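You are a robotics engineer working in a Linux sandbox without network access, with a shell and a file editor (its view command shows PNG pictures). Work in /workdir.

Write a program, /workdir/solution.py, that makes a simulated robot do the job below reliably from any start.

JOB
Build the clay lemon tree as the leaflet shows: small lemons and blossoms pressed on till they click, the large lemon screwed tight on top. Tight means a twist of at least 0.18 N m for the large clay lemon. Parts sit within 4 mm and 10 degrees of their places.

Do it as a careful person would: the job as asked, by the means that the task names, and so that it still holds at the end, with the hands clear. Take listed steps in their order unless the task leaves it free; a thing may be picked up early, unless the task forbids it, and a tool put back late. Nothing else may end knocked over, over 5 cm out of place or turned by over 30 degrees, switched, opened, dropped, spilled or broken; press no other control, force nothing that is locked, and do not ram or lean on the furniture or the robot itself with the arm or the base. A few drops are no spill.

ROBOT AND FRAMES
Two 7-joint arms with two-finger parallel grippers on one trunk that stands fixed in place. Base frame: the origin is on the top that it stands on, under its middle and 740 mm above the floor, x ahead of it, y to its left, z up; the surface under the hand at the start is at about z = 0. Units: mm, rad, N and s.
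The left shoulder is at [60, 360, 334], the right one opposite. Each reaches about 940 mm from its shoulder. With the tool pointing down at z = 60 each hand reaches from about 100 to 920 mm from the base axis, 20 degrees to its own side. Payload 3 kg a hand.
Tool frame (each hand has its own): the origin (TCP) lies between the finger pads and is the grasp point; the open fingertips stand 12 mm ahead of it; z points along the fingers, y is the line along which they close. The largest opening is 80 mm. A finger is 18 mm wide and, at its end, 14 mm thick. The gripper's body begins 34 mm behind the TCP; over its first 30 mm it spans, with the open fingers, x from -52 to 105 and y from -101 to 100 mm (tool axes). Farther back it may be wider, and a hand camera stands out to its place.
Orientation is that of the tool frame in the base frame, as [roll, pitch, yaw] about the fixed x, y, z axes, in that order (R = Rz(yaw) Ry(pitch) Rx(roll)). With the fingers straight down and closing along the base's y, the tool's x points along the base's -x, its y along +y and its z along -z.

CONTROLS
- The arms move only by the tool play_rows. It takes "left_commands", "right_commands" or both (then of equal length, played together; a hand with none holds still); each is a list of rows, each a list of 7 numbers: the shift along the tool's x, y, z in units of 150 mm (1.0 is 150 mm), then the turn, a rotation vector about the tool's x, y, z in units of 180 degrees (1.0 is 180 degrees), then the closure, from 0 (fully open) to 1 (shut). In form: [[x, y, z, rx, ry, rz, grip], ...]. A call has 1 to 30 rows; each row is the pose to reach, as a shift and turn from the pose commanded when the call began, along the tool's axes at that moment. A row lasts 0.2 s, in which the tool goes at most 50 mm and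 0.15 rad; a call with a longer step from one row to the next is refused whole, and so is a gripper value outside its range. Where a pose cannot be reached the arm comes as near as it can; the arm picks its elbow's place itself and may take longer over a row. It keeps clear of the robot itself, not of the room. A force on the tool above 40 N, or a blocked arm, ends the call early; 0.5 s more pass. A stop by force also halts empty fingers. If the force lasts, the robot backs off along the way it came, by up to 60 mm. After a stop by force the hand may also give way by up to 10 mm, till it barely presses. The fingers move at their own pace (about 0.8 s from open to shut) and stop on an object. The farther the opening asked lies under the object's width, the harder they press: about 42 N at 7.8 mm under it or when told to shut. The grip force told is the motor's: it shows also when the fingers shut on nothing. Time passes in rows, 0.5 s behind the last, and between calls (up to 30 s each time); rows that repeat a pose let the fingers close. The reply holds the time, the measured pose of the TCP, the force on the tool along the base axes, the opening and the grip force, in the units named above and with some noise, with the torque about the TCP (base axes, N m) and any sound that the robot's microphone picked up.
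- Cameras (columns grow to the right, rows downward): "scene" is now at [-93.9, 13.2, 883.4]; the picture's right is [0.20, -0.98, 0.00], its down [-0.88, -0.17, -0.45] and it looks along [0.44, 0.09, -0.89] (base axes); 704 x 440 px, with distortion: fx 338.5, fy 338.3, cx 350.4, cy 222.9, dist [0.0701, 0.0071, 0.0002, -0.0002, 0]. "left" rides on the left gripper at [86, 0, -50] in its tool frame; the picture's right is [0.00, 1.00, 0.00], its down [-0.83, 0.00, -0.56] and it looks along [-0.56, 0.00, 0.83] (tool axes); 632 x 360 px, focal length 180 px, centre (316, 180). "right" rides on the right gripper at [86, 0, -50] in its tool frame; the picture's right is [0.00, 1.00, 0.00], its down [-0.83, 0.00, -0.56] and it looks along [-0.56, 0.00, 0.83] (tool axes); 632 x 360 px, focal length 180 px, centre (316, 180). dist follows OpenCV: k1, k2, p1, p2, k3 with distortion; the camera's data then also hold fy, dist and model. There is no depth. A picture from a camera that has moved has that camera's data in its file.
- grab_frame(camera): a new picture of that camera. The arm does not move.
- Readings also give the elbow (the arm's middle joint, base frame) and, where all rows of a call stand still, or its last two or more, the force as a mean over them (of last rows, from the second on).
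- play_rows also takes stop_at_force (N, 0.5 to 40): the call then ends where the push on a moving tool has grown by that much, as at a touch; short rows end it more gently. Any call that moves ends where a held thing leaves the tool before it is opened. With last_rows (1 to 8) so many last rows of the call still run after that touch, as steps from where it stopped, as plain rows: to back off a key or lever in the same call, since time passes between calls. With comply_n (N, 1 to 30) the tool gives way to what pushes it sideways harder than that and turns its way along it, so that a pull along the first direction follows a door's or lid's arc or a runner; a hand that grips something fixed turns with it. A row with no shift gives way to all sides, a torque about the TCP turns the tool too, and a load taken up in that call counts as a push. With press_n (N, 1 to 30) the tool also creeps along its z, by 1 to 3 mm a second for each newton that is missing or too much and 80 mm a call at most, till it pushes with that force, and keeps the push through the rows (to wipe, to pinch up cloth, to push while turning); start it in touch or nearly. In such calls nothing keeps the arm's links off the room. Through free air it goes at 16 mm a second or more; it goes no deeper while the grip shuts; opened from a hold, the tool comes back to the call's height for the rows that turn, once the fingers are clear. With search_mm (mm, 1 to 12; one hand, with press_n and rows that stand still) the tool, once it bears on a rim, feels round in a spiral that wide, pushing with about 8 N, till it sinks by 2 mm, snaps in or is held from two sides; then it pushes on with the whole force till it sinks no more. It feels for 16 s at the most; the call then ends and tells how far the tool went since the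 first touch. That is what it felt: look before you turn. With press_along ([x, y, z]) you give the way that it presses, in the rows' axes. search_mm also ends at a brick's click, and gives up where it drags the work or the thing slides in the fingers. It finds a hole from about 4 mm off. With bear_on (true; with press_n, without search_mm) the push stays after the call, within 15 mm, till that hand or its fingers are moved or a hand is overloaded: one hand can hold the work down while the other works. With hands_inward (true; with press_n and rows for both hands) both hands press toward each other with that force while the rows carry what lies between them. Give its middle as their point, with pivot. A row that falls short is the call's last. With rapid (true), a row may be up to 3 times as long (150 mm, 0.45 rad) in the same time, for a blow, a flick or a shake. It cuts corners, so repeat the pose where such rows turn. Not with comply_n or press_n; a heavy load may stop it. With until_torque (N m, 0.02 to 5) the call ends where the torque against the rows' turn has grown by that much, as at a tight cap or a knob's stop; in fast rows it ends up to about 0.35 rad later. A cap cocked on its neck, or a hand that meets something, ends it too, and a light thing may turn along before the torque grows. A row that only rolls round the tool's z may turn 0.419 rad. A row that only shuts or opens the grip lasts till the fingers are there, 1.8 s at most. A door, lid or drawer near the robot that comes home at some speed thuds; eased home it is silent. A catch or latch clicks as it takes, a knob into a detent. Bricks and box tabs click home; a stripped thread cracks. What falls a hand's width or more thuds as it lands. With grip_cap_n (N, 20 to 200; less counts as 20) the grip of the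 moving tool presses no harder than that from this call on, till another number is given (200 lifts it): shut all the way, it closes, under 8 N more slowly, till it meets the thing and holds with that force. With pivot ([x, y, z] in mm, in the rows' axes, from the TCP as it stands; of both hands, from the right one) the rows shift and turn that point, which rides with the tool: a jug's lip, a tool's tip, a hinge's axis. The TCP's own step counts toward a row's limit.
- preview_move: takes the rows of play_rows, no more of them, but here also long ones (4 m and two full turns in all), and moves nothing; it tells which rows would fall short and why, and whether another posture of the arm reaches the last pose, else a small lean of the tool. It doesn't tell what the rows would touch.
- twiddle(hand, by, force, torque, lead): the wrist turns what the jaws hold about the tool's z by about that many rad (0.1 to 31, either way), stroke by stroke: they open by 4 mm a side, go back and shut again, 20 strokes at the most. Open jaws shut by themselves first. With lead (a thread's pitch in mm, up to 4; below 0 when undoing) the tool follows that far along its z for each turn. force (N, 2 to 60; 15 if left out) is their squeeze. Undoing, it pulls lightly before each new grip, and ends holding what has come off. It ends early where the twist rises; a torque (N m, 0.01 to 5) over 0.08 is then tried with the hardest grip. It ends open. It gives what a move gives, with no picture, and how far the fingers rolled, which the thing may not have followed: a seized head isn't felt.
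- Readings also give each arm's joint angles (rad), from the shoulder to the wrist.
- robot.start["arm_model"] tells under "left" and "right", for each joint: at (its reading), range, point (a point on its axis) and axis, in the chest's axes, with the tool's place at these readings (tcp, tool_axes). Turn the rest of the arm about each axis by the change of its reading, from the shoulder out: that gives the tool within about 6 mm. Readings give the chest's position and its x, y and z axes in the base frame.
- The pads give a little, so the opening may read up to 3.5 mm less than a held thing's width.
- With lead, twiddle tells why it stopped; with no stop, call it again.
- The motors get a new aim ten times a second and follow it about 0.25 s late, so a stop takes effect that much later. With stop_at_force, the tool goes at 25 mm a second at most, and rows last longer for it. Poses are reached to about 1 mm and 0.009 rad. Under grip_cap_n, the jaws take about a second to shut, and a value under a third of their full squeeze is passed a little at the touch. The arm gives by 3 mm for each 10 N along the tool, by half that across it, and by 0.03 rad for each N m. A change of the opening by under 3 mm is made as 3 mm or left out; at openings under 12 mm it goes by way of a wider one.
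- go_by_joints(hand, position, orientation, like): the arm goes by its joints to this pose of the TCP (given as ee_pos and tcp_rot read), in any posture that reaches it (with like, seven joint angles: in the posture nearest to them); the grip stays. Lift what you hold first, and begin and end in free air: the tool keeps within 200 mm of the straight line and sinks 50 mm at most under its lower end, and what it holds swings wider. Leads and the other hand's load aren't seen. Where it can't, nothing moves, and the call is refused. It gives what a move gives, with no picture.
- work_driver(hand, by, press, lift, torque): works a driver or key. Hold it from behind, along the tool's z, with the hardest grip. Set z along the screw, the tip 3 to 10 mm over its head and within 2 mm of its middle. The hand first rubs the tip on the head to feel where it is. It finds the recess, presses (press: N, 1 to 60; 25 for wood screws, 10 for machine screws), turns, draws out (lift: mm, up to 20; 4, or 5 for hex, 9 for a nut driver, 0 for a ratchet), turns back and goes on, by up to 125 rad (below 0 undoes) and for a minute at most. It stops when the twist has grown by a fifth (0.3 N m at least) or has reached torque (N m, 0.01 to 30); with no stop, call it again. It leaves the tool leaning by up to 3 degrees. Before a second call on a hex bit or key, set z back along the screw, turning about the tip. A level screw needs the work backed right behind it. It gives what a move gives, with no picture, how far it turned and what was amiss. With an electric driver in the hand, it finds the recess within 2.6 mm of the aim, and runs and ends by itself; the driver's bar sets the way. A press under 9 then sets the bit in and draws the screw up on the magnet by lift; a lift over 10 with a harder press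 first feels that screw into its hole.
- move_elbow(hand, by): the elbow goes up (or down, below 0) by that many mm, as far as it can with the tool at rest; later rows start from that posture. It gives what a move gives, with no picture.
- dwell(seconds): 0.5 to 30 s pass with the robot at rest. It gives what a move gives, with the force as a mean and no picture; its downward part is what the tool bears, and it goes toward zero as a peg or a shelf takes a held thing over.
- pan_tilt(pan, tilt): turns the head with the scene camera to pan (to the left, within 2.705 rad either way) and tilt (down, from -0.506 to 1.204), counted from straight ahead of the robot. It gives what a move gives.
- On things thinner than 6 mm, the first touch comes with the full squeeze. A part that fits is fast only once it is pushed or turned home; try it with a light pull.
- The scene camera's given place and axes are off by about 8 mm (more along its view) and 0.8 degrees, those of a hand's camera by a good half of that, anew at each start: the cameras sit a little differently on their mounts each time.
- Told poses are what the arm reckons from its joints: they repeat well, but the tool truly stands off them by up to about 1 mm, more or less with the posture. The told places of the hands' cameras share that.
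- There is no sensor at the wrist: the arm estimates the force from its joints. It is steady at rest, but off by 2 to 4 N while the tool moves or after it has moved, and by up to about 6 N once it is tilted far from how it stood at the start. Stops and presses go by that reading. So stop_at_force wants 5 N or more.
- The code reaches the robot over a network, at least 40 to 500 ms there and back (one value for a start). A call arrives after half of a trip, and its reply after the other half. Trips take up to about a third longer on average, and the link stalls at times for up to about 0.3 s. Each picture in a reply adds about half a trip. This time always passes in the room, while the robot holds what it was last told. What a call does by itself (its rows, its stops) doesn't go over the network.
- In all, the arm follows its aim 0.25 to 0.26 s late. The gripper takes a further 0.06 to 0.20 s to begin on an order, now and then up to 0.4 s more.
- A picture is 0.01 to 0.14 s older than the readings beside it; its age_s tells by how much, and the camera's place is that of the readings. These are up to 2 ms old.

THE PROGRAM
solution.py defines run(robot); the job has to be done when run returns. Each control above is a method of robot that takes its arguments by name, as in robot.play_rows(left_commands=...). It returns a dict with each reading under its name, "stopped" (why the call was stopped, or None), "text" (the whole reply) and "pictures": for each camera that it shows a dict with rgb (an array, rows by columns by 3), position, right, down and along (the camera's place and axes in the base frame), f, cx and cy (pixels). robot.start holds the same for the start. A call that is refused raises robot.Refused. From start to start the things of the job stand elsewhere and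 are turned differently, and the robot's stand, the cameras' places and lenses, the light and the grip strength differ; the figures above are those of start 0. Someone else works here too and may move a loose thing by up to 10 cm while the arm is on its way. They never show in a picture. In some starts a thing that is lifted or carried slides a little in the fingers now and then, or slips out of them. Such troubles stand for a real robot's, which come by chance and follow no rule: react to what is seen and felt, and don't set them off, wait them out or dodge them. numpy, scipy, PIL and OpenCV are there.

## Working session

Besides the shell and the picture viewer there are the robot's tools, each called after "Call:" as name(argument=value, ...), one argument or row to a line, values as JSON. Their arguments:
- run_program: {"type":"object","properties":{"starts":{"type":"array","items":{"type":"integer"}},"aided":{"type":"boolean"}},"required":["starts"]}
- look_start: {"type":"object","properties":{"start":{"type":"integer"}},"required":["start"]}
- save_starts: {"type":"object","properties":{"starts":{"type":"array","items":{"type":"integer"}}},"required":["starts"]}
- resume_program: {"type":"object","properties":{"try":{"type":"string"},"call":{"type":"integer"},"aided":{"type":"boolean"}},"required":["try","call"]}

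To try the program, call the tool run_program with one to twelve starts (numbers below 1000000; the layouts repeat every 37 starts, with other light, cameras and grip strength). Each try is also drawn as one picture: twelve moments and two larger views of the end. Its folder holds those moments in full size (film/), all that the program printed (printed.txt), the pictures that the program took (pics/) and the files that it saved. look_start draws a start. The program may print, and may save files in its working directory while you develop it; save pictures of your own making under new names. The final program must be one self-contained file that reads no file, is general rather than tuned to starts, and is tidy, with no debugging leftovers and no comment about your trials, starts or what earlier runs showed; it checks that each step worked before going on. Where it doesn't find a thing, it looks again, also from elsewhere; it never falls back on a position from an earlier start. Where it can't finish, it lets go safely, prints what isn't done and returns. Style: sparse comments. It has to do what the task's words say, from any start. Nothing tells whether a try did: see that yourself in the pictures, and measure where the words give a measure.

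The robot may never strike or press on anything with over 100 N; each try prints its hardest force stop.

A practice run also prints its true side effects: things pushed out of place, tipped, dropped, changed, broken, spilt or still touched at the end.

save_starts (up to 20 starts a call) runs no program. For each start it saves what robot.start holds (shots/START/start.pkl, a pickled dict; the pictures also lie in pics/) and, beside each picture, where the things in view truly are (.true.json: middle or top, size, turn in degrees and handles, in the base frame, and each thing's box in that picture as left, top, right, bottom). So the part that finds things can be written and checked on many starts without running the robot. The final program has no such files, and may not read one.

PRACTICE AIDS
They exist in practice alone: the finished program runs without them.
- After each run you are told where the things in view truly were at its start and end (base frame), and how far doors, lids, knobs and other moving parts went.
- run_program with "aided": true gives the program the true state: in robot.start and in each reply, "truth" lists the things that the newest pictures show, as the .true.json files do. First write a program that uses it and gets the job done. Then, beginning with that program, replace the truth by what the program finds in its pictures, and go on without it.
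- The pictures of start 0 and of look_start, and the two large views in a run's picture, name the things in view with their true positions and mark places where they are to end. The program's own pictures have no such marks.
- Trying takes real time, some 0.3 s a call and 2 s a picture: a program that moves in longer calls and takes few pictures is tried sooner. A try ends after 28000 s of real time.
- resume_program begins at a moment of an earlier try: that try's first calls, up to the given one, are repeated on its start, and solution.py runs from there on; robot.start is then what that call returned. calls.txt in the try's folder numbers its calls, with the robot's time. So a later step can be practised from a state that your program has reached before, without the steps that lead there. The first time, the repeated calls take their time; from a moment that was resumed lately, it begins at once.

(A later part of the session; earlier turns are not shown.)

```bash
cd /workdir; cat src/a_geom.py src/b_kin.py src/c_world.py src/d_arm.py
```

```text
"""Builds the clay lemon tree with two arms, guided by the hand cameras."""
import contextlib
import itertools
import warnings
from dataclasses import dataclass, field, replace

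import cv2
import numpy as np
from scipy import ndimage
from scipy.sparse.csgraph import dijkstra
from scipy.spatial.transform import Rotation

X, Y, Z = np.eye(3)
DOWN = np.diag([-1.0, 1.0, -1.0])
deg = np.radians
warnings.filterwarnings('ignore', 'Gimbal lock')


class Trouble(Exception):
    """A step did not work; it may be tried again."""


class NoWay(Trouble):
    """A move could not be planned; nothing was touched."""


# ---------------------------------------------------------------- geometry

def unit(v):
    v = np.asarray(v, float)
    return v / np.maximum(np.linalg.norm(v, axis=-1, keepdims=True), 1e-12)


def norm(v):
    return np.sqrt(np.einsum('...i,...i', v, v))


def turn(v):
    return Rotation.from_rotvec(v).as_matrix()


def turn_of(R):
    return Rotation.from_matrix(R).as_rotvec()


def angle(a, b):
    return np.arccos(np.clip(unit(a) @ unit(b), -1, 1))


def heading(a):
    return np.array([np.cos(a), np.sin(a), 0.0])


def swing(a, b):
    """The shortest turn that takes direction a to b."""
    n = np.cross(a, b)
    if norm(n) < 1e-9:
        n = np.cross(a, X if abs(a[0]) < 0.9 else Y)
    return turn(unit(n) * angle(a, b))


def tool_axes(yaw, lean=0.0):
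    """Fingers down, the camera towards yaw + pi; a positive lean tips the wrist towards yaw."""
    return turn(Z * yaw) @ turn(Y * lean) @ DOWN


class Pose:
    def __init__(self, p=(0, 0, 0), R=None):
        self.p = np.array(p, float)
        self.R = np.eye(3) if R is None else np.array(R, float)

    def __matmul__(self, other):
        if isinstance(other, Pose):
            return Pose(self.p + self.R @ other.p, self.R @ other.R)
        return np.asarray(other, float) @ self.R.T + self.p

    def inv(self):
        return Pose(-self.R.T @ self.p, self.R.T)

    def moved(self, shift):
        return Pose(self.p + shift, self.R)

    def turned(self, rotvec, about=None):
        about = self.p if about is None else about
        R = turn(rotvec)
        return Pose(about + R @ (self.p - about), R @ self.R)

    @property
    def axis(self):
        return self.R[:, 2]

    @property
    def yaw(self):
        return np.arctan2(self.R[1, 0], self.R[0, 0])


def level_frame(pose):
    """The same axis and origin, spun so that y is level."""
    across = np.cross(Z, pose.axis)
    y = unit(across) if norm(across) > 0.05 else unit(Y - pose.axis * pose.axis[1])
    return Pose(pose.p, np.column_stack([np.cross(y, pose.axis), y, pose.axis]))


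class View:
    """A picture with the pose of its camera (x right, y down, z along)."""

    def __init__(self, picture):
        self.rgb = np.ascontiguousarray(picture['rgb'][..., :3])
        self.f, self.centre = picture['f'], np.array([picture['cx'], picture['cy']], float) - 0.5
        if 'dist' in picture:
            K = np.array([[self.f, 0, self.centre[0]], [0, picture.get('fy', self.f), self.centre[1]], [0, 0, 1]])
            square = K.copy()
            square[1, 1] = self.f
            self.rgb = cv2.undistort(self.rgb, K, np.array(picture['dist'], float), None, square)
        axes = np.column_stack([picture[k] for k in ('right', 'down', 'along')])
        self.told = Pose(picture['position'], Rotation.from_matrix(axes).as_matrix())
        self.smooth = cv2.GaussianBlur(self.rgb.astype(np.float32), (0, 0), 0.5)
        self.size = np.array(self.rgb.shape[1::-1])
        self.fingers, self.screens = [], []
        self.adjust(Pose(), np.ones(3))

    def adjust(self, correction, balance):
        self.pose, self.balance, self.maps = self.told @ correction, balance, {}
        self.cover = np.full(self.rgb.shape[:2], np.inf, np.float32)
        for points in self.fingers:
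            self.screen(points, 0.0)
        for points in self.screens:
            self.screen(points)

    def screen(self, points, depth=None):
        """Marks what lies behind the convex body with these corners as hidden."""
        depths = self.depth(points)
        if depths.min() > 5:
            mask = np.zeros(self.cover.shape, np.uint8)
            cv2.fillConvexPoly(mask, cv2.convexHull(np.int32(np.round(self.project(points)))), 1)
            np.minimum(self.cover, depths.mean() if depth is None else depth, self.cover, where=mask > 0)

    def depth(self, points):
        return (np.asarray(points) - self.pose.p) @ self.pose.axis

    def project(self, points):
        c = (np.asarray(points) - self.pose.p) @ self.pose.R
        return c[..., :2] / np.maximum(c[..., 2:], 1e-3) * self.f + self.centre

    def at_height(self, pixels, z):
        xy = (np.asarray(pixels, float) - self.centre) / self.f
        ray = np.concatenate([xy, np.ones_like(xy[..., :1])], -1) @ self.pose.R.T
        return self.pose.p + ray * ((z - self.pose.p[2]) / np.minimum(ray[..., 2:], -1e-3))

    def sees(self, points, pixels=None, margin=5):
        pixels = self.project(points) if pixels is None else pixels
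        inside = np.all((pixels >= margin) & (pixels <= self.size - 1 - margin), -1)
        at = np.clip(pixels + 0.5, 0, self.size - 1).astype(int)
        return inside & (self.depth(points) < self.cover[at[..., 1], at[..., 0]])

# ---------------------------------------------------------------- kinematics

class Chain:
    """Forward and inverse kinematics of one arm, for many postures at once."""

    def __init__(self, model, chest):
        self.at = np.array(model['at'])
        self.low, self.high = np.array(model['range']).T
        self.points = chest @ np.array(model['point'])
        self.axes = unit(np.array(model['axis']) @ chest.R.T)
        self.tool = chest @ Pose(model['tcp'], Rotation.from_matrix(np.array(model['tool_axes']).T).as_matrix())
        self.skew = np.array([np.cross(np.eye(3), a) for a in self.axes])

    def forward(self, q):
        """Tool places and axes, and the joints' points and axes."""
        change = np.atleast_2d(q) - self.at
        R, p = np.tile(np.eye(3), (len(change), 1, 1)), np.zeros((len(change), 3))
        points, axes = [], []
        for i, K in enumerate(self.skew):
            points.append(R @ self.points[i] + p)
            axes.append(R @ self.axes[i])
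            a = change[:, i, None, None]
            R = R @ (np.eye(3) + np.sin(a) * K + (1 - np.cos(a)) * (K @ K))
            p = points[-1] - R @ self.points[i]
        return R @ self.tool.p + p, R @ self.tool.R, np.stack(points, 1), np.stack(axes, 1)

    def inverse(self, p, R, seed, steps=40):
        """Postures near the seeds that keep off the joint limits, and which of them reach their pose."""
        q = np.array(seed, float)
        low, high = self.low + 0.06, self.high - 0.06
        for step in range(steps + 1):
            at, axes_now, points, axes = self.forward(q)
            error = np.hstack([(p - at) / 300, turn_of(R @ axes_now.transpose(0, 2, 1))])
            if step == steps:
                break
            J = np.concatenate([np.cross(axes, at[:, None] - points) / 300, axes], 2)
            inverse = J @ np.linalg.inv(J.transpose(0, 2, 1) @ J + 1e-3 * np.eye(6))
            relief = 0.4 * (np.maximum(low + 0.3 - q, 0) - np.maximum(q - high + 0.3, 0)) * (step < steps - 6)
            change = relief + np.einsum('nij,nj->ni', inverse, error - np.einsum('nij,ni->nj', J, relief))
            change *= np.minimum(1, 0.4 / np.maximum(np.abs(change).max(1, keepdims=True), 1e-9))
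            q = np.clip(q + change, low, high)
        return q, norm(error) < 3e-3

    def slack(self, q):
        return np.minimum(q - self.low, self.high - q).min(-1)


# ---------------------------------------------------------------- room and clearances

BOARD_TOP, POT_HALF, POT_TOP, ROD_TOP = 9.0, 55.0, 60.0, 200.0
CORNERS = np.array(list(itertools.product((-1, 1), repeat=3)))
NO_BALLS = np.zeros((0, 4))


def balls(points, radius):
    points = np.reshape(points, (-1, 3))
    return np.column_stack([points, np.broadcast_to(radius, len(points))])


def chain_of_balls(a, b, radius, spacing=None):
    count = int(np.ceil(norm(np.subtract(b, a)) / (spacing or radius))) + 1
    return balls(np.linspace(a, b, count), radius)


def place_balls(pose, local):
    return balls(pose @ local[:, :3], local[:, 3])


def ball_corners(ball):
    return ball[:3] + ball[3] * unit([c for c in itertools.product((-1, 0, 1), repeat=3) if any(c)])


def box_distance(points, half):
    d = [np.abs(points[..., k]) - np.asarray(half)[..., k] for k in range(3)]
    return np.sqrt(sum(np.maximum(c, 0) ** 2 for c in d)) + np.minimum(np.maximum(np.maximum(d[0], d[1]), d[2]), 0)


def hand_boxes(gap):
    """Middles, half sizes and roundings of boxes that cover a hand, in its tool frame."""
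    boxes = [(-20, 20, -101, 101, -52, -34, 2), (-26, 26, -101, 101, -77, -48, 2), (-32, 32, -101, 101, -104, -72, 6),
             (-53, -26, -17, 17, -85, -47, 0), (75, 113, -15, 15, -87, -47, 12), (28, 58, -6, 6, -104, -78, 5),
             (52, 84, -6, 6, -92, -64, 5), (-11, 11, -gap / 2, gap / 2, -36, -28, 1), (-30, 30, -92, 92, -148, -100, 15), (-50, 50, -50, 50, -305, -92, 40)]
    for inner, outer, back, front, wide in ((0, 14.5, -9, 12, 9), (4, 21, -18, -7, 10), (8, 28, -36, -16, 11)):
        boxes += [(-wide, wide, gap / 2 + inner, gap / 2 + outer, back, front, 1),
                  (-wide, wide, -gap / 2 - outer, -gap / 2 - inner, back, front, 1)]
    boxes = np.array(boxes, float)
    low, high, rounding = boxes[:, 0:6:2], boxes[:, 1:6:2], boxes[:, 6]
    return (low + high) / 2, (high - low) / 2 - rounding[:, None], rounding


def box_gaps(p, R, gap, obstacles):
    """Least distance between the hand at each pose and the balls."""
    middles, halves, rounding = map(np.float32, hand_boxes(gap))
    least = np.full(len(p), 1e3)
    local = np.float32((obstacles[None, :, :3] - p[:, None]) @ R)
    near = box_distance(local - (30, 0, -140), (90, 105, 165)) - obstacles[:, 3] < 30
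    poses, which = np.nonzero(near)
    d = box_distance(local[poses, which][:, None] - middles, halves) - rounding
    np.minimum.at(least, poses, d.min(1) - obstacles[which, 3])
    return least


class Room:
    """What stands still: the tiled top with its near left corner, the walls, the leaflet, the boards and the pot."""

    def __init__(self):
        self.corner = np.array([-150.0, 650.0, 0.0])
        self.boards = []
        self.pot = None

    def floor(self, points):
        """Height of the table or of a board under these points."""
        z = np.zeros(np.shape(points)[:-1])
        for board in self.boards:
            z[np.all(np.abs(board.pose.inv() @ points)[..., :2] < board.shape.half[:2], -1)] = BOARD_TOP
        return z

    def wall_distance(self, points):
        x, y, z = np.moveaxis(points - self.corner, -1, 0)
        window = np.hypot(np.maximum(757 - x, 0), np.maximum(195 - z, 0))
        leaflet = np.maximum.reduce([(585 - x) * 0.86 + z * 0.51, z - 270, -822 - y, y + 360])
        counter = np.maximum(-40 - y, z - 150)
        shelf = np.maximum.reduce([-80 - y, 500 - x, 330 - z])
        door = np.hypot(np.maximum(x + 90, 0), np.maximum(y + 1100, 0))
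        return np.minimum.reduce([778 - x, y + 1182, window, leaflet, counter, shelf, door])

    def distance(self, points):
        d = np.minimum(self.wall_distance(points), points[..., 2])
        for board in self.boards:
            d = np.minimum(d, box_distance(board.pose.inv() @ points, board.shape.half))
        if self.pot:
            d = np.minimum(d, box_distance(self.pot.pose.inv() @ points, (POT_HALF, POT_HALF, POT_TOP)))
        return d

    def edges(self):
        """Balls along the rod, the pegs and the edges that could reach between the corners of the hand."""
        leaflet = [chain_of_balls(self.corner + (585, y, 0), self.corner + (740, y, 262), 8, 12) for y in (-816, -366)]
        return np.vstack(leaflet + [part.balls for part in self.boards + [self.pot] if part])

    def hand_gaps(self, p, R, gap, obstacles, load=NO_BALLS):
        """Least distance of the hand, and of its load, from the room and the obstacles at each pose."""
        middles, halves, rounding = hand_boxes(gap)
        corners = balls(middles[:, None] + CORNERS * halves[:, None], np.repeat(rounding, 8))
        corners = np.vstack([corners, load])
        points = corners[:, :3] @ R.transpose(0, 2, 1) + p[:, None]
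        least = np.minimum((self.distance(points) - corners[:, 3]).min(1), box_gaps(p, R, gap, obstacles))
        if len(load):
            least = np.minimum(least, ball_gaps(points[:, -len(load):], load[:, 3], obstacles))
        return least


def ball_gaps(points, radii, obstacles):
    """Least distance between each set of balls and the obstacles."""
    low, high = points.min((0, 1)) - radii.max() - 40, points.max((0, 1)) + radii.max() + 40
    obstacles = obstacles[np.all((obstacles[:, :3] + obstacles[:, 3:] > low) & (obstacles[:, :3] - obstacles[:, 3:] < high), 1)]
    if not len(obstacles):
        return np.full(len(points), 1e3)
    squares = (points ** 2).sum(-1)[..., None] + (obstacles[:, :3] ** 2).sum(-1) - 2 * points @ obstacles[:, :3].T
    return (np.sqrt(np.maximum(squares, 0)) - radii[:, None] - obstacles[:, 3]).min((1, 2))


LINK_RADII = np.array([58] * 4 + [64] * 3 + [58] * 3 + [60, 58] + [42, 38] + [56, 54])
FOREARM = 12


def link_points(points, axes, side):
    """Middles of balls that cover the shoulder, the upper arm, the elbow, the forearm and the wrist."""
    shoulder, bend, elbow, wrist = points[:, 1], points[:, 2], points[:, 3], points[:, 5]
    upper = [shoulder + axes[:, 1] * k for k in (-72, -30, 30, 72)] + [shoulder + (bend - shoulder) * k for k in (0.35, 0.6, 0.85)]
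    root = wrist - axes[:, 4] * np.einsum('ni,ni->n', wrist - elbow, axes[:, 4])[:, None]
    fore = [root + (wrist - root) * k - axes[:, 5] * side * out for k, out in ((0.2, 0), (0.42, 8), (0.62, 50), (0.8, 82), (1, 0), (1, 76))]
    return np.stack(upper + [elbow + axes[:, 3] * k for k in (-54, 0, 54)] + fore, 1)

# ---------------------------------------------------------------- an arm

OPEN = 80.0
REST = np.array([0, -0.7, 0, 1.85, 0, 1.95, -0.4])


def shortest_path(lengths, free, tries):
    """The shortest path from node 0 to node 1; its edges are checked only when they are needed."""
    checked = set()
    for _ in range(tries):
        before, path = dijkstra(lengths, indices=0, return_predecessors=True)[1], [1]
        while path[0] > 0:
            path.insert(0, before[path[0]])
        if path[0] < 0:
            break
        for a, b in zip(path, path[1:]):
            if (a, b) not in checked and not free(a, b):
                lengths[a, b] = lengths[b, a] = 0
                break
            checked.add((a, b))
        else:
            return path


class Arm:
    def __init__(self, rig, name):
        self.rig, self.name = rig, name
        start = rig.robot.start
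        self.chain = Chain(start['arm_model'][name], Pose(start['chest position'], np.array(start['chest axes']).T))
        self.shoulder = self.chain.points[0]
        self.side = np.sign(self.shoulder[1])
        self.closure = 1 - min(self.gap / OPEN, 1) if self.gap < 78 else 0.0
        self.correction, self.balance = Pose(), np.ones(3)
        self.mount = self.pose.inv() @ View(start['pictures'][name]).told
        self.held, self.width, self.heard = None, 0.0, ''
        self.failed = []
        self.column = self.column_balls()
        self.resting = self.body(REST)

    def reading(self, key):
        return self.rig.state[f'{self.name}_{key}']

    @property
    def pose(self):
        return Pose(self.reading('ee_pos'), Rotation.from_euler('xyz', self.reading('tcp_rot')).as_matrix())

    @property
    def q(self):
        return np.array(self.reading('joint angles'))

    @property
    def gap(self):
        return self.reading('finger_gap')

    @property
    def other(self):
        return self.rig.arms[self.rig.arms[0] is self]

    @property
    def load(self):
        return self.held.balls if self.held else NO_BALLS

    @property
    def parked(self):
        return np.abs(self.q - REST).max() < 0.2

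    def shuns(self, tool):
        return any(norm(tool.p - t.p) < 15 and norm(turn_of(tool.R @ t.R.T)) < 0.35 for t in self.failed)

    def look(self):
        self.still()
        view = View(self.rig.robot.grab_frame(camera=self.name)['pictures'][self.name])
        view.fingers = hand_screens(self.pose, self.gap)
        view.screens = [ball_corners(ball) for arm in self.rig.arms for ball in arm.links()]
        if self.rig.room.pot:
            view.screens.append(self.rig.room.pot.pose @ POT_BODY)
        view.adjust(self.correction, self.balance)
        return view

    def aim(self, target, distance, yaw, lean):
        """The tool pose from which the camera sees the target in the middle of its picture."""
        R = tool_axes(yaw, lean)
        return Pose(target - R @ (self.mount.p + self.mount.axis * distance), R)

    # clearances

    def column_balls(self):
        """Balls that cover what the hand must keep off on the robot's own stand."""
        foot = self.shoulder * (X + Y)
        plate = [foot + (x, y, 15) for x in (-35, -85) for y in (-30, 30)]
        return np.vstack([chain_of_balls(foot + Z * 130, self.shoulder, 60, 25), chain_of_balls(foot + Z * 10, foot + Z * 90, 96, 20), balls(plate, 96),
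                          chain_of_balls((15, 0, 20), (15, 0, 70), 55, 25), chain_of_balls((-10, 0, 90), (-60, 0, 800), 42, 35),
                          balls((-90, 0, 880), 110)])

    def links(self, q=None):
        points, axes = self.chain.forward(self.q if q is None else q)[2:]
        stand = chain_of_balls(self.shoulder * (X + Y) + Z * 20, self.shoulder, 62, 45)
        return np.vstack([balls(link_points(points, axes, self.side)[0], LINK_RADII), stand])

    def body(self, q):
        p, R = self.chain.forward(q)[:2]
        hand = [(0, y, -75, 48) for y in (-70, 0, 70)] + [(0, y, -10, 30) for y in (-35, 35)] + [(92, 0, -67, 25)]
        hand += [(0, 0, z, 55) for z in (-130, -190, -250)]
        return np.vstack([self.links(q), self.column, place_balls(Pose(p[0], R[0]), np.array(hand))])

    def link_gaps(self, q, obstacles):
        """Least distance of the arm's links from the room, the obstacles and the robot itself."""
        p, R, points, axes = self.chain.forward(q)
        links = link_points(points, axes, self.side)
        least = np.minimum((self.rig.room.distance(links) - LINK_RADII).min(1), ball_gaps(links, LINK_RADII, obstacles))
        least = np.minimum(least, ball_gaps(links, LINK_RADII, self.other.resting) - 10)
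        return np.minimum(least, ball_gaps(links[:, FOREARM:], LINK_RADII[FOREARM:], self.column) - 5)

    def hand_gaps(self, p, R, gap, obstacles, load=NO_BALLS):
        robot = np.vstack([self.column, self.other.resting]) + (0, 0, 0, 4)
        return self.rig.room.hand_gaps(p, R, gap, np.vstack([obstacles, robot]), load)

    def gaps(self, q, obstacles):
        p, R = self.chain.forward(q)[:2]
        return np.minimum(self.hand_gaps(p, R, self.gap, obstacles, self.load), self.link_gaps(q, obstacles))

    def postures(self, ways, obstacles):
        """For each way, a list of tool poses, the best posture at its first pose and that posture's cost."""
        p, R = np.array([[t.p for t in way] for way in ways]), np.array([[t.R for t in way] for way in ways])
        bearing = -self.side * np.arctan2(*(p[:, 0] - self.shoulder).T[1::-1])
        swivels = [(s, r) for s in (-1.5, -0.7, 0, 0.7, 1.5) for r in (-2.7, -0.8, 1.1)]
        seeds = np.array([[self.q] + [(b + s, -0.3, -s * 0.8, 2.3, 0, 1.1, r) for s, r in swivels] for b in bearing])
        q = np.clip(seeds.reshape(-1, 7), self.chain.low + 0.1, self.chain.high - 0.1)
        cost, first = np.zeros(len(q)), None
        for k in range(p.shape[1]):
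            before = q
            q, reached = self.chain.inverse(np.repeat(p[:, k], seeds.shape[1], 0), np.repeat(R[:, k], seeds.shape[1], 0),
                                            q, 12 if k else 40)
            first = first if k else q
            cost[~reached | (k > 0) & (np.abs(q - before).max(1) > 1.0)] = np.inf
            live = np.isfinite(cost)
            if not live.any():
                break
            room = self.link_gaps(q[live], obstacles)
            strain = 12 * np.maximum(0.4 - self.chain.slack(q[live]), 0) + 0.06 * np.maximum(50 - room, 0)
            strain += 6 * np.maximum(0.3 - np.abs(q[live, 5] - np.pi), 0) + 4 * np.maximum(0.9 - q[live, 3], 0)
            cost[live] = np.where(room < 12, np.inf, np.maximum(cost[live], strain))
        cost += 0.15 * norm((first - self.q) * (1, 1, 1, 1, 1, 1, 0.5)) + 0.3 * np.abs(first[:, 2]) + 0.2 * np.abs(first[:, 4])
        cost, first = cost.reshape(len(ways), -1), first.reshape(len(ways), -1, 7)
        best = cost.argmin(1)
        return first[np.arange(len(ways)), best], cost.min(1)

    # moves

    def rows(self, target, step=45.0):
        now = self.pose
        shift, spin = now.R.T @ (target.p - now.p), turn_of(now.R.T @ target.R)
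        count = int(max(1, np.ceil(norm(shift) / step), np.ceil(norm(spin) / 0.14)))
        return [[*(shift * k / count / 150).tolist(), *(spin * k / count / np.pi).tolist(), self.closure] for k in range(1, count + 1)]

    def call(self, control, **arguments):
        reply = self.rig.call(control, **arguments)
        self.heard += reply['text']
        return reply

    def play(self, rows, **options):
        return self.call('play_rows', **{self.name + '_commands': rows}, **options)

    def still(self, count=1, **options):
        return self.play([[0, 0, 0, 0, 0, 0, self.closure]] * count, **options)

    def line(self, target, step=45.0, within=2.5, **options):
        """Goes straight to the target; tells why it was stopped, if it was."""
        for _ in range(4):
            stopped = self.play(self.rows(target, step)[:30], **options)['stopped']
            if stopped or norm(self.pose.p - target.p) < within:
                return stopped
        if norm(self.pose.p - target.p) > 2.5:
            raise Trouble(f'the {self.name} arm fell short')

    def push(self, direction, force, rows, **options):
        return self.still(rows, press_n=force, press_along=(self.pose.R.T @ direction).tolist(), **options)

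    def can_follow(self, target):
        rows = self.rows(target, max(10.0, norm(target.p - self.pose.p) / 29))
        return 'fall short' not in self.rig.robot.preview_move(**{self.name + '_commands': rows[:30]})['text']

    def set_gap(self, gap, **options):
        self.closure = float(np.clip(1 - gap / OPEN, 0, 1))
        return self.still(**options)

    def route(self, goal, obstacles):
        """Postures from here to the goal, joined by free straight lines of the joints."""
        start = self.q
        ends = self.gaps(np.array([start, goal]), obstacles)

        def free(a, b):
            q = np.linspace(a, b, int(np.abs(b - a).max() / 0.05) + 3)
            away = np.minimum(ends[0] + 40 * np.abs(q - start).max(1), ends[1] + 40 * np.abs(q - goal).max(1))
            wanted = np.minimum(22, away - 3)
            return all(np.all(self.gaps(q[part], obstacles) > wanted[part]) for part in (np.s_[2::5], np.s_[:]))

        if free(start, goal):
            return [goal]
        seeds = np.repeat([start, (start + goal) / 2, goal], 4, 0)
        p, R = self.chain.forward(seeds)[:2]
        lifts = np.tile([35, 80, 140, 220], 3)[:, None]
        inward = unit(((330, self.side * 150, 0) - p) * (X + Y)) * (lifts - 35) * 0.3
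        nodes = np.vstack([self.chain.inverse(p + Z * lifts + inward, R, seeds, 12)[0], REST])
        for spread, count in ((0.3, 0), (0.4, 60), (0.8, 200)):
            random = nodes[self.rig.random.integers(13, size=count)] + self.rig.random.normal(0, spread, (count, 7))
            nodes = np.vstack([nodes, np.clip(random, self.chain.low + 0.2, self.chain.high - 0.2)])
            graph = np.vstack([start, goal, nodes[self.gaps(nodes, obstacles) > 22]])
            path = shortest_path(norm(graph[:, None] - graph) + 0.4, lambda a, b: free(graph[a], graph[b]), 40 + count)
            if path:
                return list(graph[path[1:]])
        raise NoWay(f'no free way for the {self.name} arm')

    def swing_to(self, q, target=None, splits=2):
        p, R = self.chain.forward(q)[:2]
        target = target or Pose(p[0], R[0])
        try:
            reply = self.rig.call('go_by_joints', hand=self.name, position=target.p.tolist(), like=q.tolist(),
                                  orientation=Rotation.from_matrix(target.R).as_euler('xyz').tolist())
        except NoWay:
            if not splits:
                raise
            self.swing_to((self.q + q) / 2, None, splits - 1)
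            return self.swing_to(q, target, splits - 1)
        if reply['stopped']:
            raise Trouble(f'move stopped: {reply["stopped"]}')

    def travel(self, target, q=None):
        """Parks the other arm and goes to the target by a free way."""
        self.other.park()
        obstacles = self.rig.obstacles()
        if q is None:
            (q,), (cost,) = self.postures([[target]], obstacles)
            if not np.isfinite(cost):
                raise NoWay(f'the {self.name} arm cannot reach {target.p.round()}')
        way = self.route(q, obstacles)
        for via in way[:-1]:
            self.swing_to(via)
        self.swing_to(q, target)

    def park(self):
        if not self.parked:
            for via in self.route(REST, self.rig.obstacles()):
                self.swing_to(via)

    def approach(self, option):
        """Goes to the option's approach pose, if it can go on from there; a failed option is not chosen again."""
        self.failed.append(option.tool)
        with contextlib.suppress(NoWay):
            self.travel(option.above, option.q)
            if not option.way.any() or self.can_follow(option.tool):
                self.failed.pop()
                return True
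        return False
```

```bash
cd /workdir; cat src/j_rig.py dev/sim.py dev/trace.py; ps aux | grep "dev/sim" | head
```

```text
# ---------------------------------------------------------------- keeping track of the table

SURVEY = [((480, 270), 420, 0, 0), ((300, 250), 350, 0, 25), ((330, 100), 410, 60, 0),
          ((350, 200), 390, -80, 10), ((200, 130), 400, -170, 5), ((180, 160), 380, -25, 50)]


class Rig:
    def __init__(self, robot):
        self.robot, self.state = robot, dict(robot.start)
        self.room = Room()
        self.loose, self.tree = [], []
        self.arms = [Arm(self, 'left'), Arm(self, 'right')]
        self.random = np.random.default_rng(1)

    def call(self, name, **arguments):
        try:
            reply = getattr(self.robot, name)(**arguments)
        except self.robot.Refused as refusal:
            raise NoWay(f'refused: {refusal}') from refusal
        self.state.update(reply)
        return reply

    def obstacles(self, but=None):
        return np.vstack([self.room.edges()] + [part.balls for part in self.loose + self.tree if part is not but])

    def overview(self):
        """Parks both arms and finds the room and the pot roughly, with the head's camera."""
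        for arm in self.arms:
            arm.set_gap(OPEN)
            arm.line(Pose((400, arm.side * max(200, abs(arm.pose.p[1])), max(420, arm.pose.p[2])), DOWN))
        for arm in self.arms:
            arm.park()
        self.call('pan_tilt', pan=0.0, tilt=1.15)
        view = View(self.robot.grab_frame(camera='scene')['pictures']['scene'])
        view.adjust(Pose(), white_balance([view]))
        self.room.corner = find_corner([view]) + (-20, 10, 0)
        self.room.pot = find_pot([view])

    def sweep(self, arm, vary):
        """Pictures of the arm's half of the table; with vary, from other places."""
        views = []
        arm.set_gap(OPEN)
        for (x, y), distance, yaw, lean in SURVEY:
            dx, dy, further, around = vary * self.random.uniform((-90, -90, -110, -40), (60, 150, 0, 40))
            target = np.array([x + dx, arm.side * (y + dy), 0])
            for rise in (0, 50, 100):
                tool = arm.aim(target, distance + further + rise, arm.side * deg(yaw + around), deg(lean))
                if arm.hand_gaps(tool.p[None], tool.R[None], OPEN, self.obstacles())[0] > 30:
                    with contextlib.suppress(NoWay):
                        arm.travel(tool)
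                        views.append(arm.look())
                    break
        return views

    def calibrated_sweep(self, arm):
        views = []
        for attempt in range(4):
            views += self.sweep(arm, attempt > 0)
            with contextlib.suppress(Trouble):
                arm.correction, doubt = calibrate(views)
                if doubt < 1.3:
                    arm.balance = white_balance(views)
                    for view in views:
                        view.adjust(arm.correction, arm.balance)
                    return views
        raise Trouble(f'the {arm.name} camera could not be calibrated')

    def measure(self):
        views = [view for arm in self.arms[::-1] for view in self.calibrated_sweep(arm)]
        self.room.corner = find_corner(views)
        self.survey(views)

    def survey(self, views=None):
        """Finds the pot, the boards and the parts that are not on the tree yet."""
        found = []
        for attempt in range(4):
            views = views or [view for arm in sorted(self.arms, key=lambda a: a.parked) for view in self.sweep(arm, attempt > 0)]
            if not attempt:
                self.locate_pot(views)
                self.room.boards = [board for board in find_boards(views, self.room) if board.score > 0.15]
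            for view, part in itertools.product(views, self.tree):
                for _, points in part.shape.pieces:
                    view.screen(part.pose @ points)
            found = find_parts(views, self.room, self.wanted(), found)
            self.loose, views = found, None
            if len(found) == sum(self.wanted().values()):
                break

    def wanted(self):
        return {shape: count - sum(part.shape is shape for part in self.tree) for shape, count in KIT.items()}

    def locate_pot(self, views):
        pot = fit(self.room.pot, views, (3, 3, 0.5), 0.002, 0.05, (4, 2, 1.5), self.tree)
        pot = max(pot, find_pot(views, self.tree), key=lambda p: p.score + 0.1 * (p is pot))
        if pot.score < 0.25:
            raise Trouble('the pot was not found')
        self.move_pot(pot)

    def move_pot(self, pot):
        old = self.room.pot.pose
        pot.pose = pot.pose @ Pose(R=turn(Z * np.round((old.yaw - pot.pose.yaw) / QUARTERS[1]) * QUARTERS[1]))
        for part in self.tree:
            part.pose = pot.pose @ old.inv() @ part.pose
        self.room.pot = pot

    def close_views(self, target, count=2):
        views = []
        for _ in range(count + 3):
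            option = plan_view(self.arms, target, self.obstacles(), views)
            if option is not NOTHING and option.arm.approach(option):
                views.append(option.arm.look())
            if option is NOTHING or len(views) == count:
                break
        return views

    def inspect(self, part):
        """Measures a loose part and its neighbours from close by."""
        for arm in self.arms:
            if arm.gap < 70:
                arm.set_gap(OPEN)
        views = self.close_views(part.centre)
        others = [other for other in self.loose + self.tree if other is not part]
        if part.shape.pegs:
            seen = fit(part, views, 3, 0.1, 0.1, (5, 3, 2, 1.5), nearby(part, others))
        else:
            spot = part.pose @ (Z * part.shape.height / 2) * (X + Y) + Z * (part.pose @ part.shape.points)[:, 2].min()
            seen = identify(part.shape, spot, views, others, [part.pose])
        seen = settle(seen, views, self.room, nearby(seen, others))
        if seen.score < 0.3:
            raise Trouble(f'the {part.shape.name} is not where it was')
        part.pose, part.score = seen.pose, seen.score
        for other in self.loose:
            if other is not part and norm(other.centre - part.centre) < 70:
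                seen = fit(other, views, 2, 0.1, 0.2, (3, 2), [part])
                other.pose = seen.pose if seen.score > 0.4 else other.pose

    def free_spots(self, part):
        """Open, flat places away from the tree, the nearest first."""
        spots = GRID[::5, ::5].reshape(-1, 3)
        spots = spots[(spots[:, 0] > 150) & (spots[:, 0] < 480) & (np.abs(spots[:, 1]) < 420)]
        spots = spots + Z * self.room.floor(spots)[:, None]
        size = part.shape.half[0]
        ring = lathe([(size + 14, 0)], sides=12)
        flat = np.all(self.room.floor(spots[:, None] + ring) == spots[:, 2:], 1)
        room = np.minimum(ball_gaps(spots[:, None] + Z * 15, np.zeros(1), self.obstacles(part)), self.room.wall_distance(spots + Z * 60) - 40) - size
        from_rod = norm((spots - self.room.pot.pose.p)[:, :2])
        from_arms = np.min([norm((spots - arm.shoulder)[:, :2]) for arm in self.arms], 0)
        cost = np.maximum(50 - room, 0) / 8 + np.maximum(240 - from_rod, 0) / 15 + np.maximum(280 - from_arms, 0) / 30
        cost += np.maximum(200 - self.room.wall_distance(spots + Z * 160), 0) / 60
        cost = np.where(flat & (room > 8), cost + norm(spots - part.centre) / 400 + self.random.uniform(0, 0.5, len(spots)), np.inf)
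        chosen = []
        while len(chosen) < 4 and np.isfinite(cost.min()):
            chosen.append((spots[cost.argmin()], cost.min()))
            cost[norm(spots - chosen[-1][0]) < 90] = np.inf
        return chosen
exec(open('/workdir/dev/lib.py').read())
import importlib.util,io
sp=importlib.util.spec_from_file_location('fake','/workdir/dev/fake.py'); fk=importlib.util.module_from_spec(sp); sp.loader.exec_module(fk)
NM={'small clay lemon':LEMON,'white clay blossom':BLOSSOM,'long trunk piece':LONG_TRUNK,'short trunk piece':SHORT_TRUNK,'large leafy branch':BIG_BRANCH,'small leafy branch':SMALL_BRANCH}
def layout(n):
    f=f'/workdir/dev/lay/{n}.pkl'; room=Room()
    if os.path.exists(f):
        d=pickle.load(open(f,'rb')); room.corner=d['corner']; parts=[]
        for k,name,p,R in d['parts']:
            if k=='pot': room.pot=Part(POT,Pose(p,R),.7)
            elif k=='board': room.boards.append(Part(BOARDS[len(room.boards)],Pose(p,R),.7))
            elif k=='loose': parts.append(Part(SH[name],Pose(p,R),.7))
        return room,parts
    rnd=np.random.default_rng(n); off=np.array((50,-125,0) if n in(13,19,20,25,26,34) else (-50,0,0) if n==28 else (0,0,0),float)
    room.corner=np.array([-102,650,0.])+off; room.boards=[Part(BOARDS[0],Pose(off+(328.5,303,0))),Part(BOARDS[1],Pose(off+(328.5,-206,0)))]; parts=[]
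    for t in truth(n):
        c=np.array(t['centre'],float)
        if 'pot' in t['name']: room.pot=Part(POT,Pose(c*(X+Y),turn(Z*deg(t['yaw']))),.7); continue
        s=NM[t['name']]
        if any(norm(p.pose@(Z*p.shape.height/2)-c)<8 for p in parts): continue
        R=turn(Z*deg(t['yaw']+90*(not s.pegs)*0))if s.pegs else turn(Z*deg(t['yaw']-90))@turn(Y*deg(t['tilt']))
        parts.append(Part(s,Pose(c-R[:,2]*(10 if s.pegs else s.height/2),R),.7))
    for s,k in KIT.items():
        while sum(p.shape is s for p in parts)<k:
            spot=off+(rnd.uniform(150,450),rnd.uniform(-380,-60) if s is not BIG_LEMON else rnd.uniform(100,420),0); spot[2]=room.floor(spot)
            p=Part(s,rest_pose(s,spot,88 if s in(LEMON,BIG_LEMON) else 0,rnd.uniform(0,6.3)),.7)
            if ball_gaps(p.balls[None,:,:3],p.balls[:,3],np.vstack([room.edges()]+[o.balls for o in parts]))[0]>2 and room.distance(p.centre[None]+Z*10)[0]>20: parts.append(p)
    return room,parts
def fit(part,*a,**k): return replace(part,score=.7)
def settle(p,*a): return p
def identify(shape,spot,views,others=(),guesses=(),share=0): return Part(shape,guesses[0],.7)
class V: pose=None
def look(s): v=V(); v.pose=s.pose@s.mount; return v
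Arm.look=look
OUT=[]
_pick=Builder.pick
def pick(s,part,o):
    s.robot.width=o.width; l=o.tool.R.T@o.part.pose.axis
    OUT.append(f"{''.join(w[0] for w in part.shape.name.split()[:2])}{np.degrees(part.tilt):.0f}{o.arm.name[0].upper()}{np.degrees(np.arctan2(l[0],-l[2])):.0f}c{o.cost:.0f}"); return _pick(s,part,o)
Builder.pick=pick
_pd=Builder.put_down
def pd(s,a):
    _pd(s,a); p=s.loose[-1]; OUT[-1]='['+OUT[-1]+f'>{np.degrees(p.tilt):.0f}]'
    if p.shape is BLOSSOM and p.tilt>.5: p.pose=rest_pose(BLOSSOM,p.centre*(X+Y)+Z*s.room.floor(p.centre),68,np.arctan2(*p.pose.axis[1::-1]))
    return p
Builder.put_down=pd
_sg=Arm.set_gap
def sg(s,g,**k): r=_sg(s,g,**k); s.rig.state[s.name+'_finger_gap']=s.rig.robot.st[s.name+'_finger_gap']=g or s.rig.robot.width; return r
Arm.set_gap=sg
class F(fk.Fake):
    def play_rows(s,**k):
        g={h:s.st[h+'_finger_gap'] for h in s.ch}; r=fk.Fake.play_rows(s,**k)
        for h in g: r[h+'_finger_gap']=s.st[h+'_finger_gap']=g[h]
        r['text']='snap' if 'press_n' in k else ''; return r
    def twiddle(s,**k): return dict(s.st,stopped='x',text='torque asked for')
def make(n):
    b=Builder(F(n,globals())); b.room,b.loose=layout(n); b.survey=b.measure=lambda *a:None
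    def overview():
        for a in b.arms: a.line(Pose((400,a.side*max(200,abs(a.pose.p[1])),max(420,a.pose.p[2])),DOWN))
        for a in b.arms: a.park()
    b.overview=overview; return b
def print(*a): OUT.append('!'+' '.join(map(str,a)).replace('Trying again: ',''))
if __name__=='__main__':
  for n in map(int,sys.argv[1:]):
    OUT.clear(); t=time.time(); b=make(n)
    try: b.build(); ok='ok'
    except Trouble as e: ok='FAILED'
    show=[o for o in OUT if o[0] in'[!' or int(o.split('c')[-1])>=9 or os.environ.get('ALL')]
    sys.stdout.write(f'{n} {ok} {time.time()-t:.0f}s {b.robot.calls}c '+' '.join(dict.fromkeys(show))[:700]+'\n'); sys.stdout.flush()

# ==== dev tracing ====
import pickle,time,re,traceback,os
_L=open('log.txt','w'); _T0=time.time(); _V=[]; _S={'depth':0,'call':0}
def _log(*a): _L.write('%4d '%_S['call']+' '*_S['depth']+' '.join(str(x) for x in a)+'\n'); _L.flush()
def _v(x,n=1): return '('+' '.join(f'{float(k):.{n}f}' for k in np.ravel(x))+')'
def _d(x):
    if isinstance(x,Part): return f'{x.shape.name}{_v(x.pose.p)} t{np.degrees(x.tilt):.0f} h{np.degrees(np.arctan2(*x.pose.axis[1::-1])):.0f} y{np.degrees(x.pose.yaw):.1f} s{x.score:.2f}'
    if isinstance(x,Shape): return x.name
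    if isinstance(x,Arm): return x.name
    if isinstance(x,Option): return 'NOTHING' if x is NOTHING else f'opt[{x.arm and x.arm.name} c{x.cost:.1f} {_v(x.tool.p,0)} z{_v(x.tool.axis,2)} x{_v(x.tool.R[:,0],1)} g{x.gap:.0f}'+(f' lean{np.degrees(np.arctan2((x.tool.R.T@x.part.pose.axis)[0],-(x.tool.R.T@x.part.pose.axis)[2])):.0f}' if x.part else '')+']'
    if isinstance(x,(bool,int,str)): return str(x)
    return ''
def _err(p,R=np.eye(3)):
    c=p.pose@(Z*(10 if p.shape.pegs else p.shape.height/2)); tr=_S.get('truth') or []
    tr=tr['things'] if isinstance(tr,dict) else tr
    m=[t for t in tr if 'centre' in t and norm(c-t['centre'])<20 and t['name'].split()[-1] in p.shape.name]
    if not m: return ''
    t=min(m,key=lambda t:norm(c-t['centre'])); e=R.T@(t['centre']-c); tl=np.degrees(p.tilt); tt=t.get('tilt',0)
    if 'trunk' in p.shape.name: tl,tt=min(tl,180-tl),min(tt,180-tt)
    return f"err{_v(e)} dtilt {tt-tl:.0f}"+(' BAD' if norm(e)>2.5 or abs(tt-tl)>7 else '')
def _wrap(owner,name,result=False):
    f=getattr(owner,name) if owner else globals()[name]
    def g(*a,**k):
        _log('>',name,*[_d(x) for x in a[1 if owner else 0:] if _d(x)]); _S['depth']+=1; t=time.time()
        try: r=f(*a,**k)
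        except Exception as e: _S['depth']-=1; _log('!',name,repr(e)[:300]); raise
        _S['depth']-=1
        if result: _log('<',name,_d(r),f'{time.time()-t:.1f}s')
        return r
    if owner: setattr(owner,name,g)
    else: globals()[name]=g
for _n in 'add pick put_down clear_around_pot press_on slide_on confirm tighten free_hands push_home line_up'.split(): _wrap(Builder,_n)
_cfm=Builder.confirm
def _cfm2(self,arm): _S['z']=self.tree[-1].pose.p[2]; return _cfm(self,arm)
Builder.confirm=_cfm2

_ap=Arm.approach
def _ap2(self,o):
    r=_ap(self,o)
    if o.way.any() or not r: _log('approach',_d(o),'' if r else 'FAILED')
    return r
Arm.approach=_ap2
_add=Builder.add
def _add2(self,shape,count):
    ck=dict(call=_S['call'],count=count,corner=self.room.corner,arms=[(a.correction.p,a.correction.R,a.balance) for a in self.arms],
        parts=[(k,p.shape.name,p.pose.p,p.pose.R,p.score,(self.tree.index(p.seat[0]),p.seat[1]) if p.seat[0] else None) for k,ps in(('loose',self.loose),('tree',self.tree),('pot',[self.room.pot]),('board',self.room.boards)) for p in ps],t=self.state['t'])
    if not os.path.exists(f'ck{count}.pkl'): pickle.dump(ck,open(f'ck{count}.pkl','wb'))
    return _add(self,shape,count)
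Builder.add=_add2
_c0=Rig.call
def _call(self,name,**kw):
    try: r=_c0(self,name,**kw)
    except NoWay as e: _log('REFUSED',name,str(e)[:150]); raise
    finally: _S['call']+=1
    h=kw.get('hand') or ('left' if 'left_commands' in kw else 'right')
    if 'like' in kw and np.abs(np.array(r[h+'_joint angles'])-kw['like']).max()>0.2: _log('POSTURE',h,_v(kw['like'],2),_v(r[h+'_joint angles'],2))
    extra=[l for l in r['text'].split('\n') if not l.startswith(('left_','right_','chest','head','t:','hardest','stops')) and 'allow a turn' not in l]
    opts={k:v for k,v in kw.items() if 'commands' not in k and k not in('like','orientation','position','hand','press_along')}
    if extra or opts or os.environ.get('ALL'): _log('.',name,h[0],opts or '',_v(r[h+'_ee_pos']),'F',_v(r[h+'_ft_force'],0),'gap',r[h+'_finger_gap'],*[e.replace('the force on the tool changed by as much as was asked','touch').split('; the commanded')[0] for e in extra])
    if extra and any(w in ' '.join(extra) for w in('thud','crack','left the','blocked','above 40')): _NOTE.append(' '.join(extra)[:100])
    return r
_NOTE=[]
Rig.call=_call
_look=Arm.look
def _look2(self):
    v=_look(self); _S['call']+=1; tr=_S.get('truth') or []
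    if self.held and tr: _log('truth held',_err(held_part(self),self.pose.R))
    v.n=len(_V); _V.append(1); os.makedirs('v',exist_ok=True)
    cv2.imwrite(f'v/{v.n:03d}.png',v.rgb[...,::-1])
    pickle.dump(dict(told=(v.told.p,v.told.R),f=v.f,centre=v.centre,fingers=v.fingers,screens=np.float32(v.screens[-1:]),qs=[a.q for a in self.rig.arms],hand=self.name,tool=(self.pose.p,self.pose.R),gap=self.gap,corr=(self.correction.p,self.correction.R),bal=self.balance,
        parts=[(k,p.shape.name,p.pose.p,p.pose.R) for k,ps in(('loose',self.rig.loose),('tree',self.rig.tree),('pot',[self.rig.room.pot]),('board',self.rig.room.boards),('held',[held_part(self)] if self.held else [])) for p in ps],corner=self.rig.room.corner,truth=tr),open(f'v/{v.n:03d}.pkl','wb'))
    _S['look']=v.n; return v
Arm.look=_look2
_cf=Arm.can_follow
def _cf2(self,t): _S['call']+=1; return _cf(self,t)
Arm.can_follow=_cf2
_fit=fit
def fit(part,views,*a,**k):
    r=_fit(part,views,*a,**k); who=traceback.extract_stack(limit=2)[0].name
    if who in('pick','check_hold','check_tree','locate_pot') or who=='confirm' and (part.pose.p[2]<_S['z']+1 or r.score>.25):
        v=views[-1].pose; _log('fit',who,'v%d'%_S.get('look',-1),_d(r),'d',_v(r.centre-part.centre),'ray %.1f'%((r.centre-part.centre)@unit(r.centre-v.p)),'rot',_v(np.degrees(turn_of(r.pose.R@part.pose.R.T))))
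    return r
_insp=Rig.inspect
def _insp2(self,p):
    _log('> inspect',_d(p)); _insp(self,p); _log('< inspect v%d'%_S['look'],_d(p),_err(p))
Rig.inspect=_insp2
_sv=Rig.survey
def _sv2(self,*a):
    _log('> survey'); _sv(self,*a); _log('< survey v%d'%_S['look'],_v(self.room.corner),_d(self.room.pot),[_v(a.correction.p) for a in self.arms])
    for p in self.loose+self.room.boards: _log('   ',_d(p))
Rig.survey=_sv2
_run=run
class _R:
    def __init__(s,r): s.r=r
    def __getattr__(s,n): return getattr(s.r,n)
    def grab_frame(s,**k): r=s.r.grab_frame(**k); _S['truth']=r.get('truth'); return r
def run(robot):
    robot=_R(robot)
    try: _run(robot)
    except Exception: _log(traceback.format_exc()); print(traceback.format_exc()[-700:])
    print('real',round(time.time()-_T0),'cpu',round(time.process_time()),'calls',_S['call'],'looks',len(_V),_NOTE[:4])
agent     3350  0.0  0.0   4320  2648 ?        S    21:51   0:00 grep dev/sim
```

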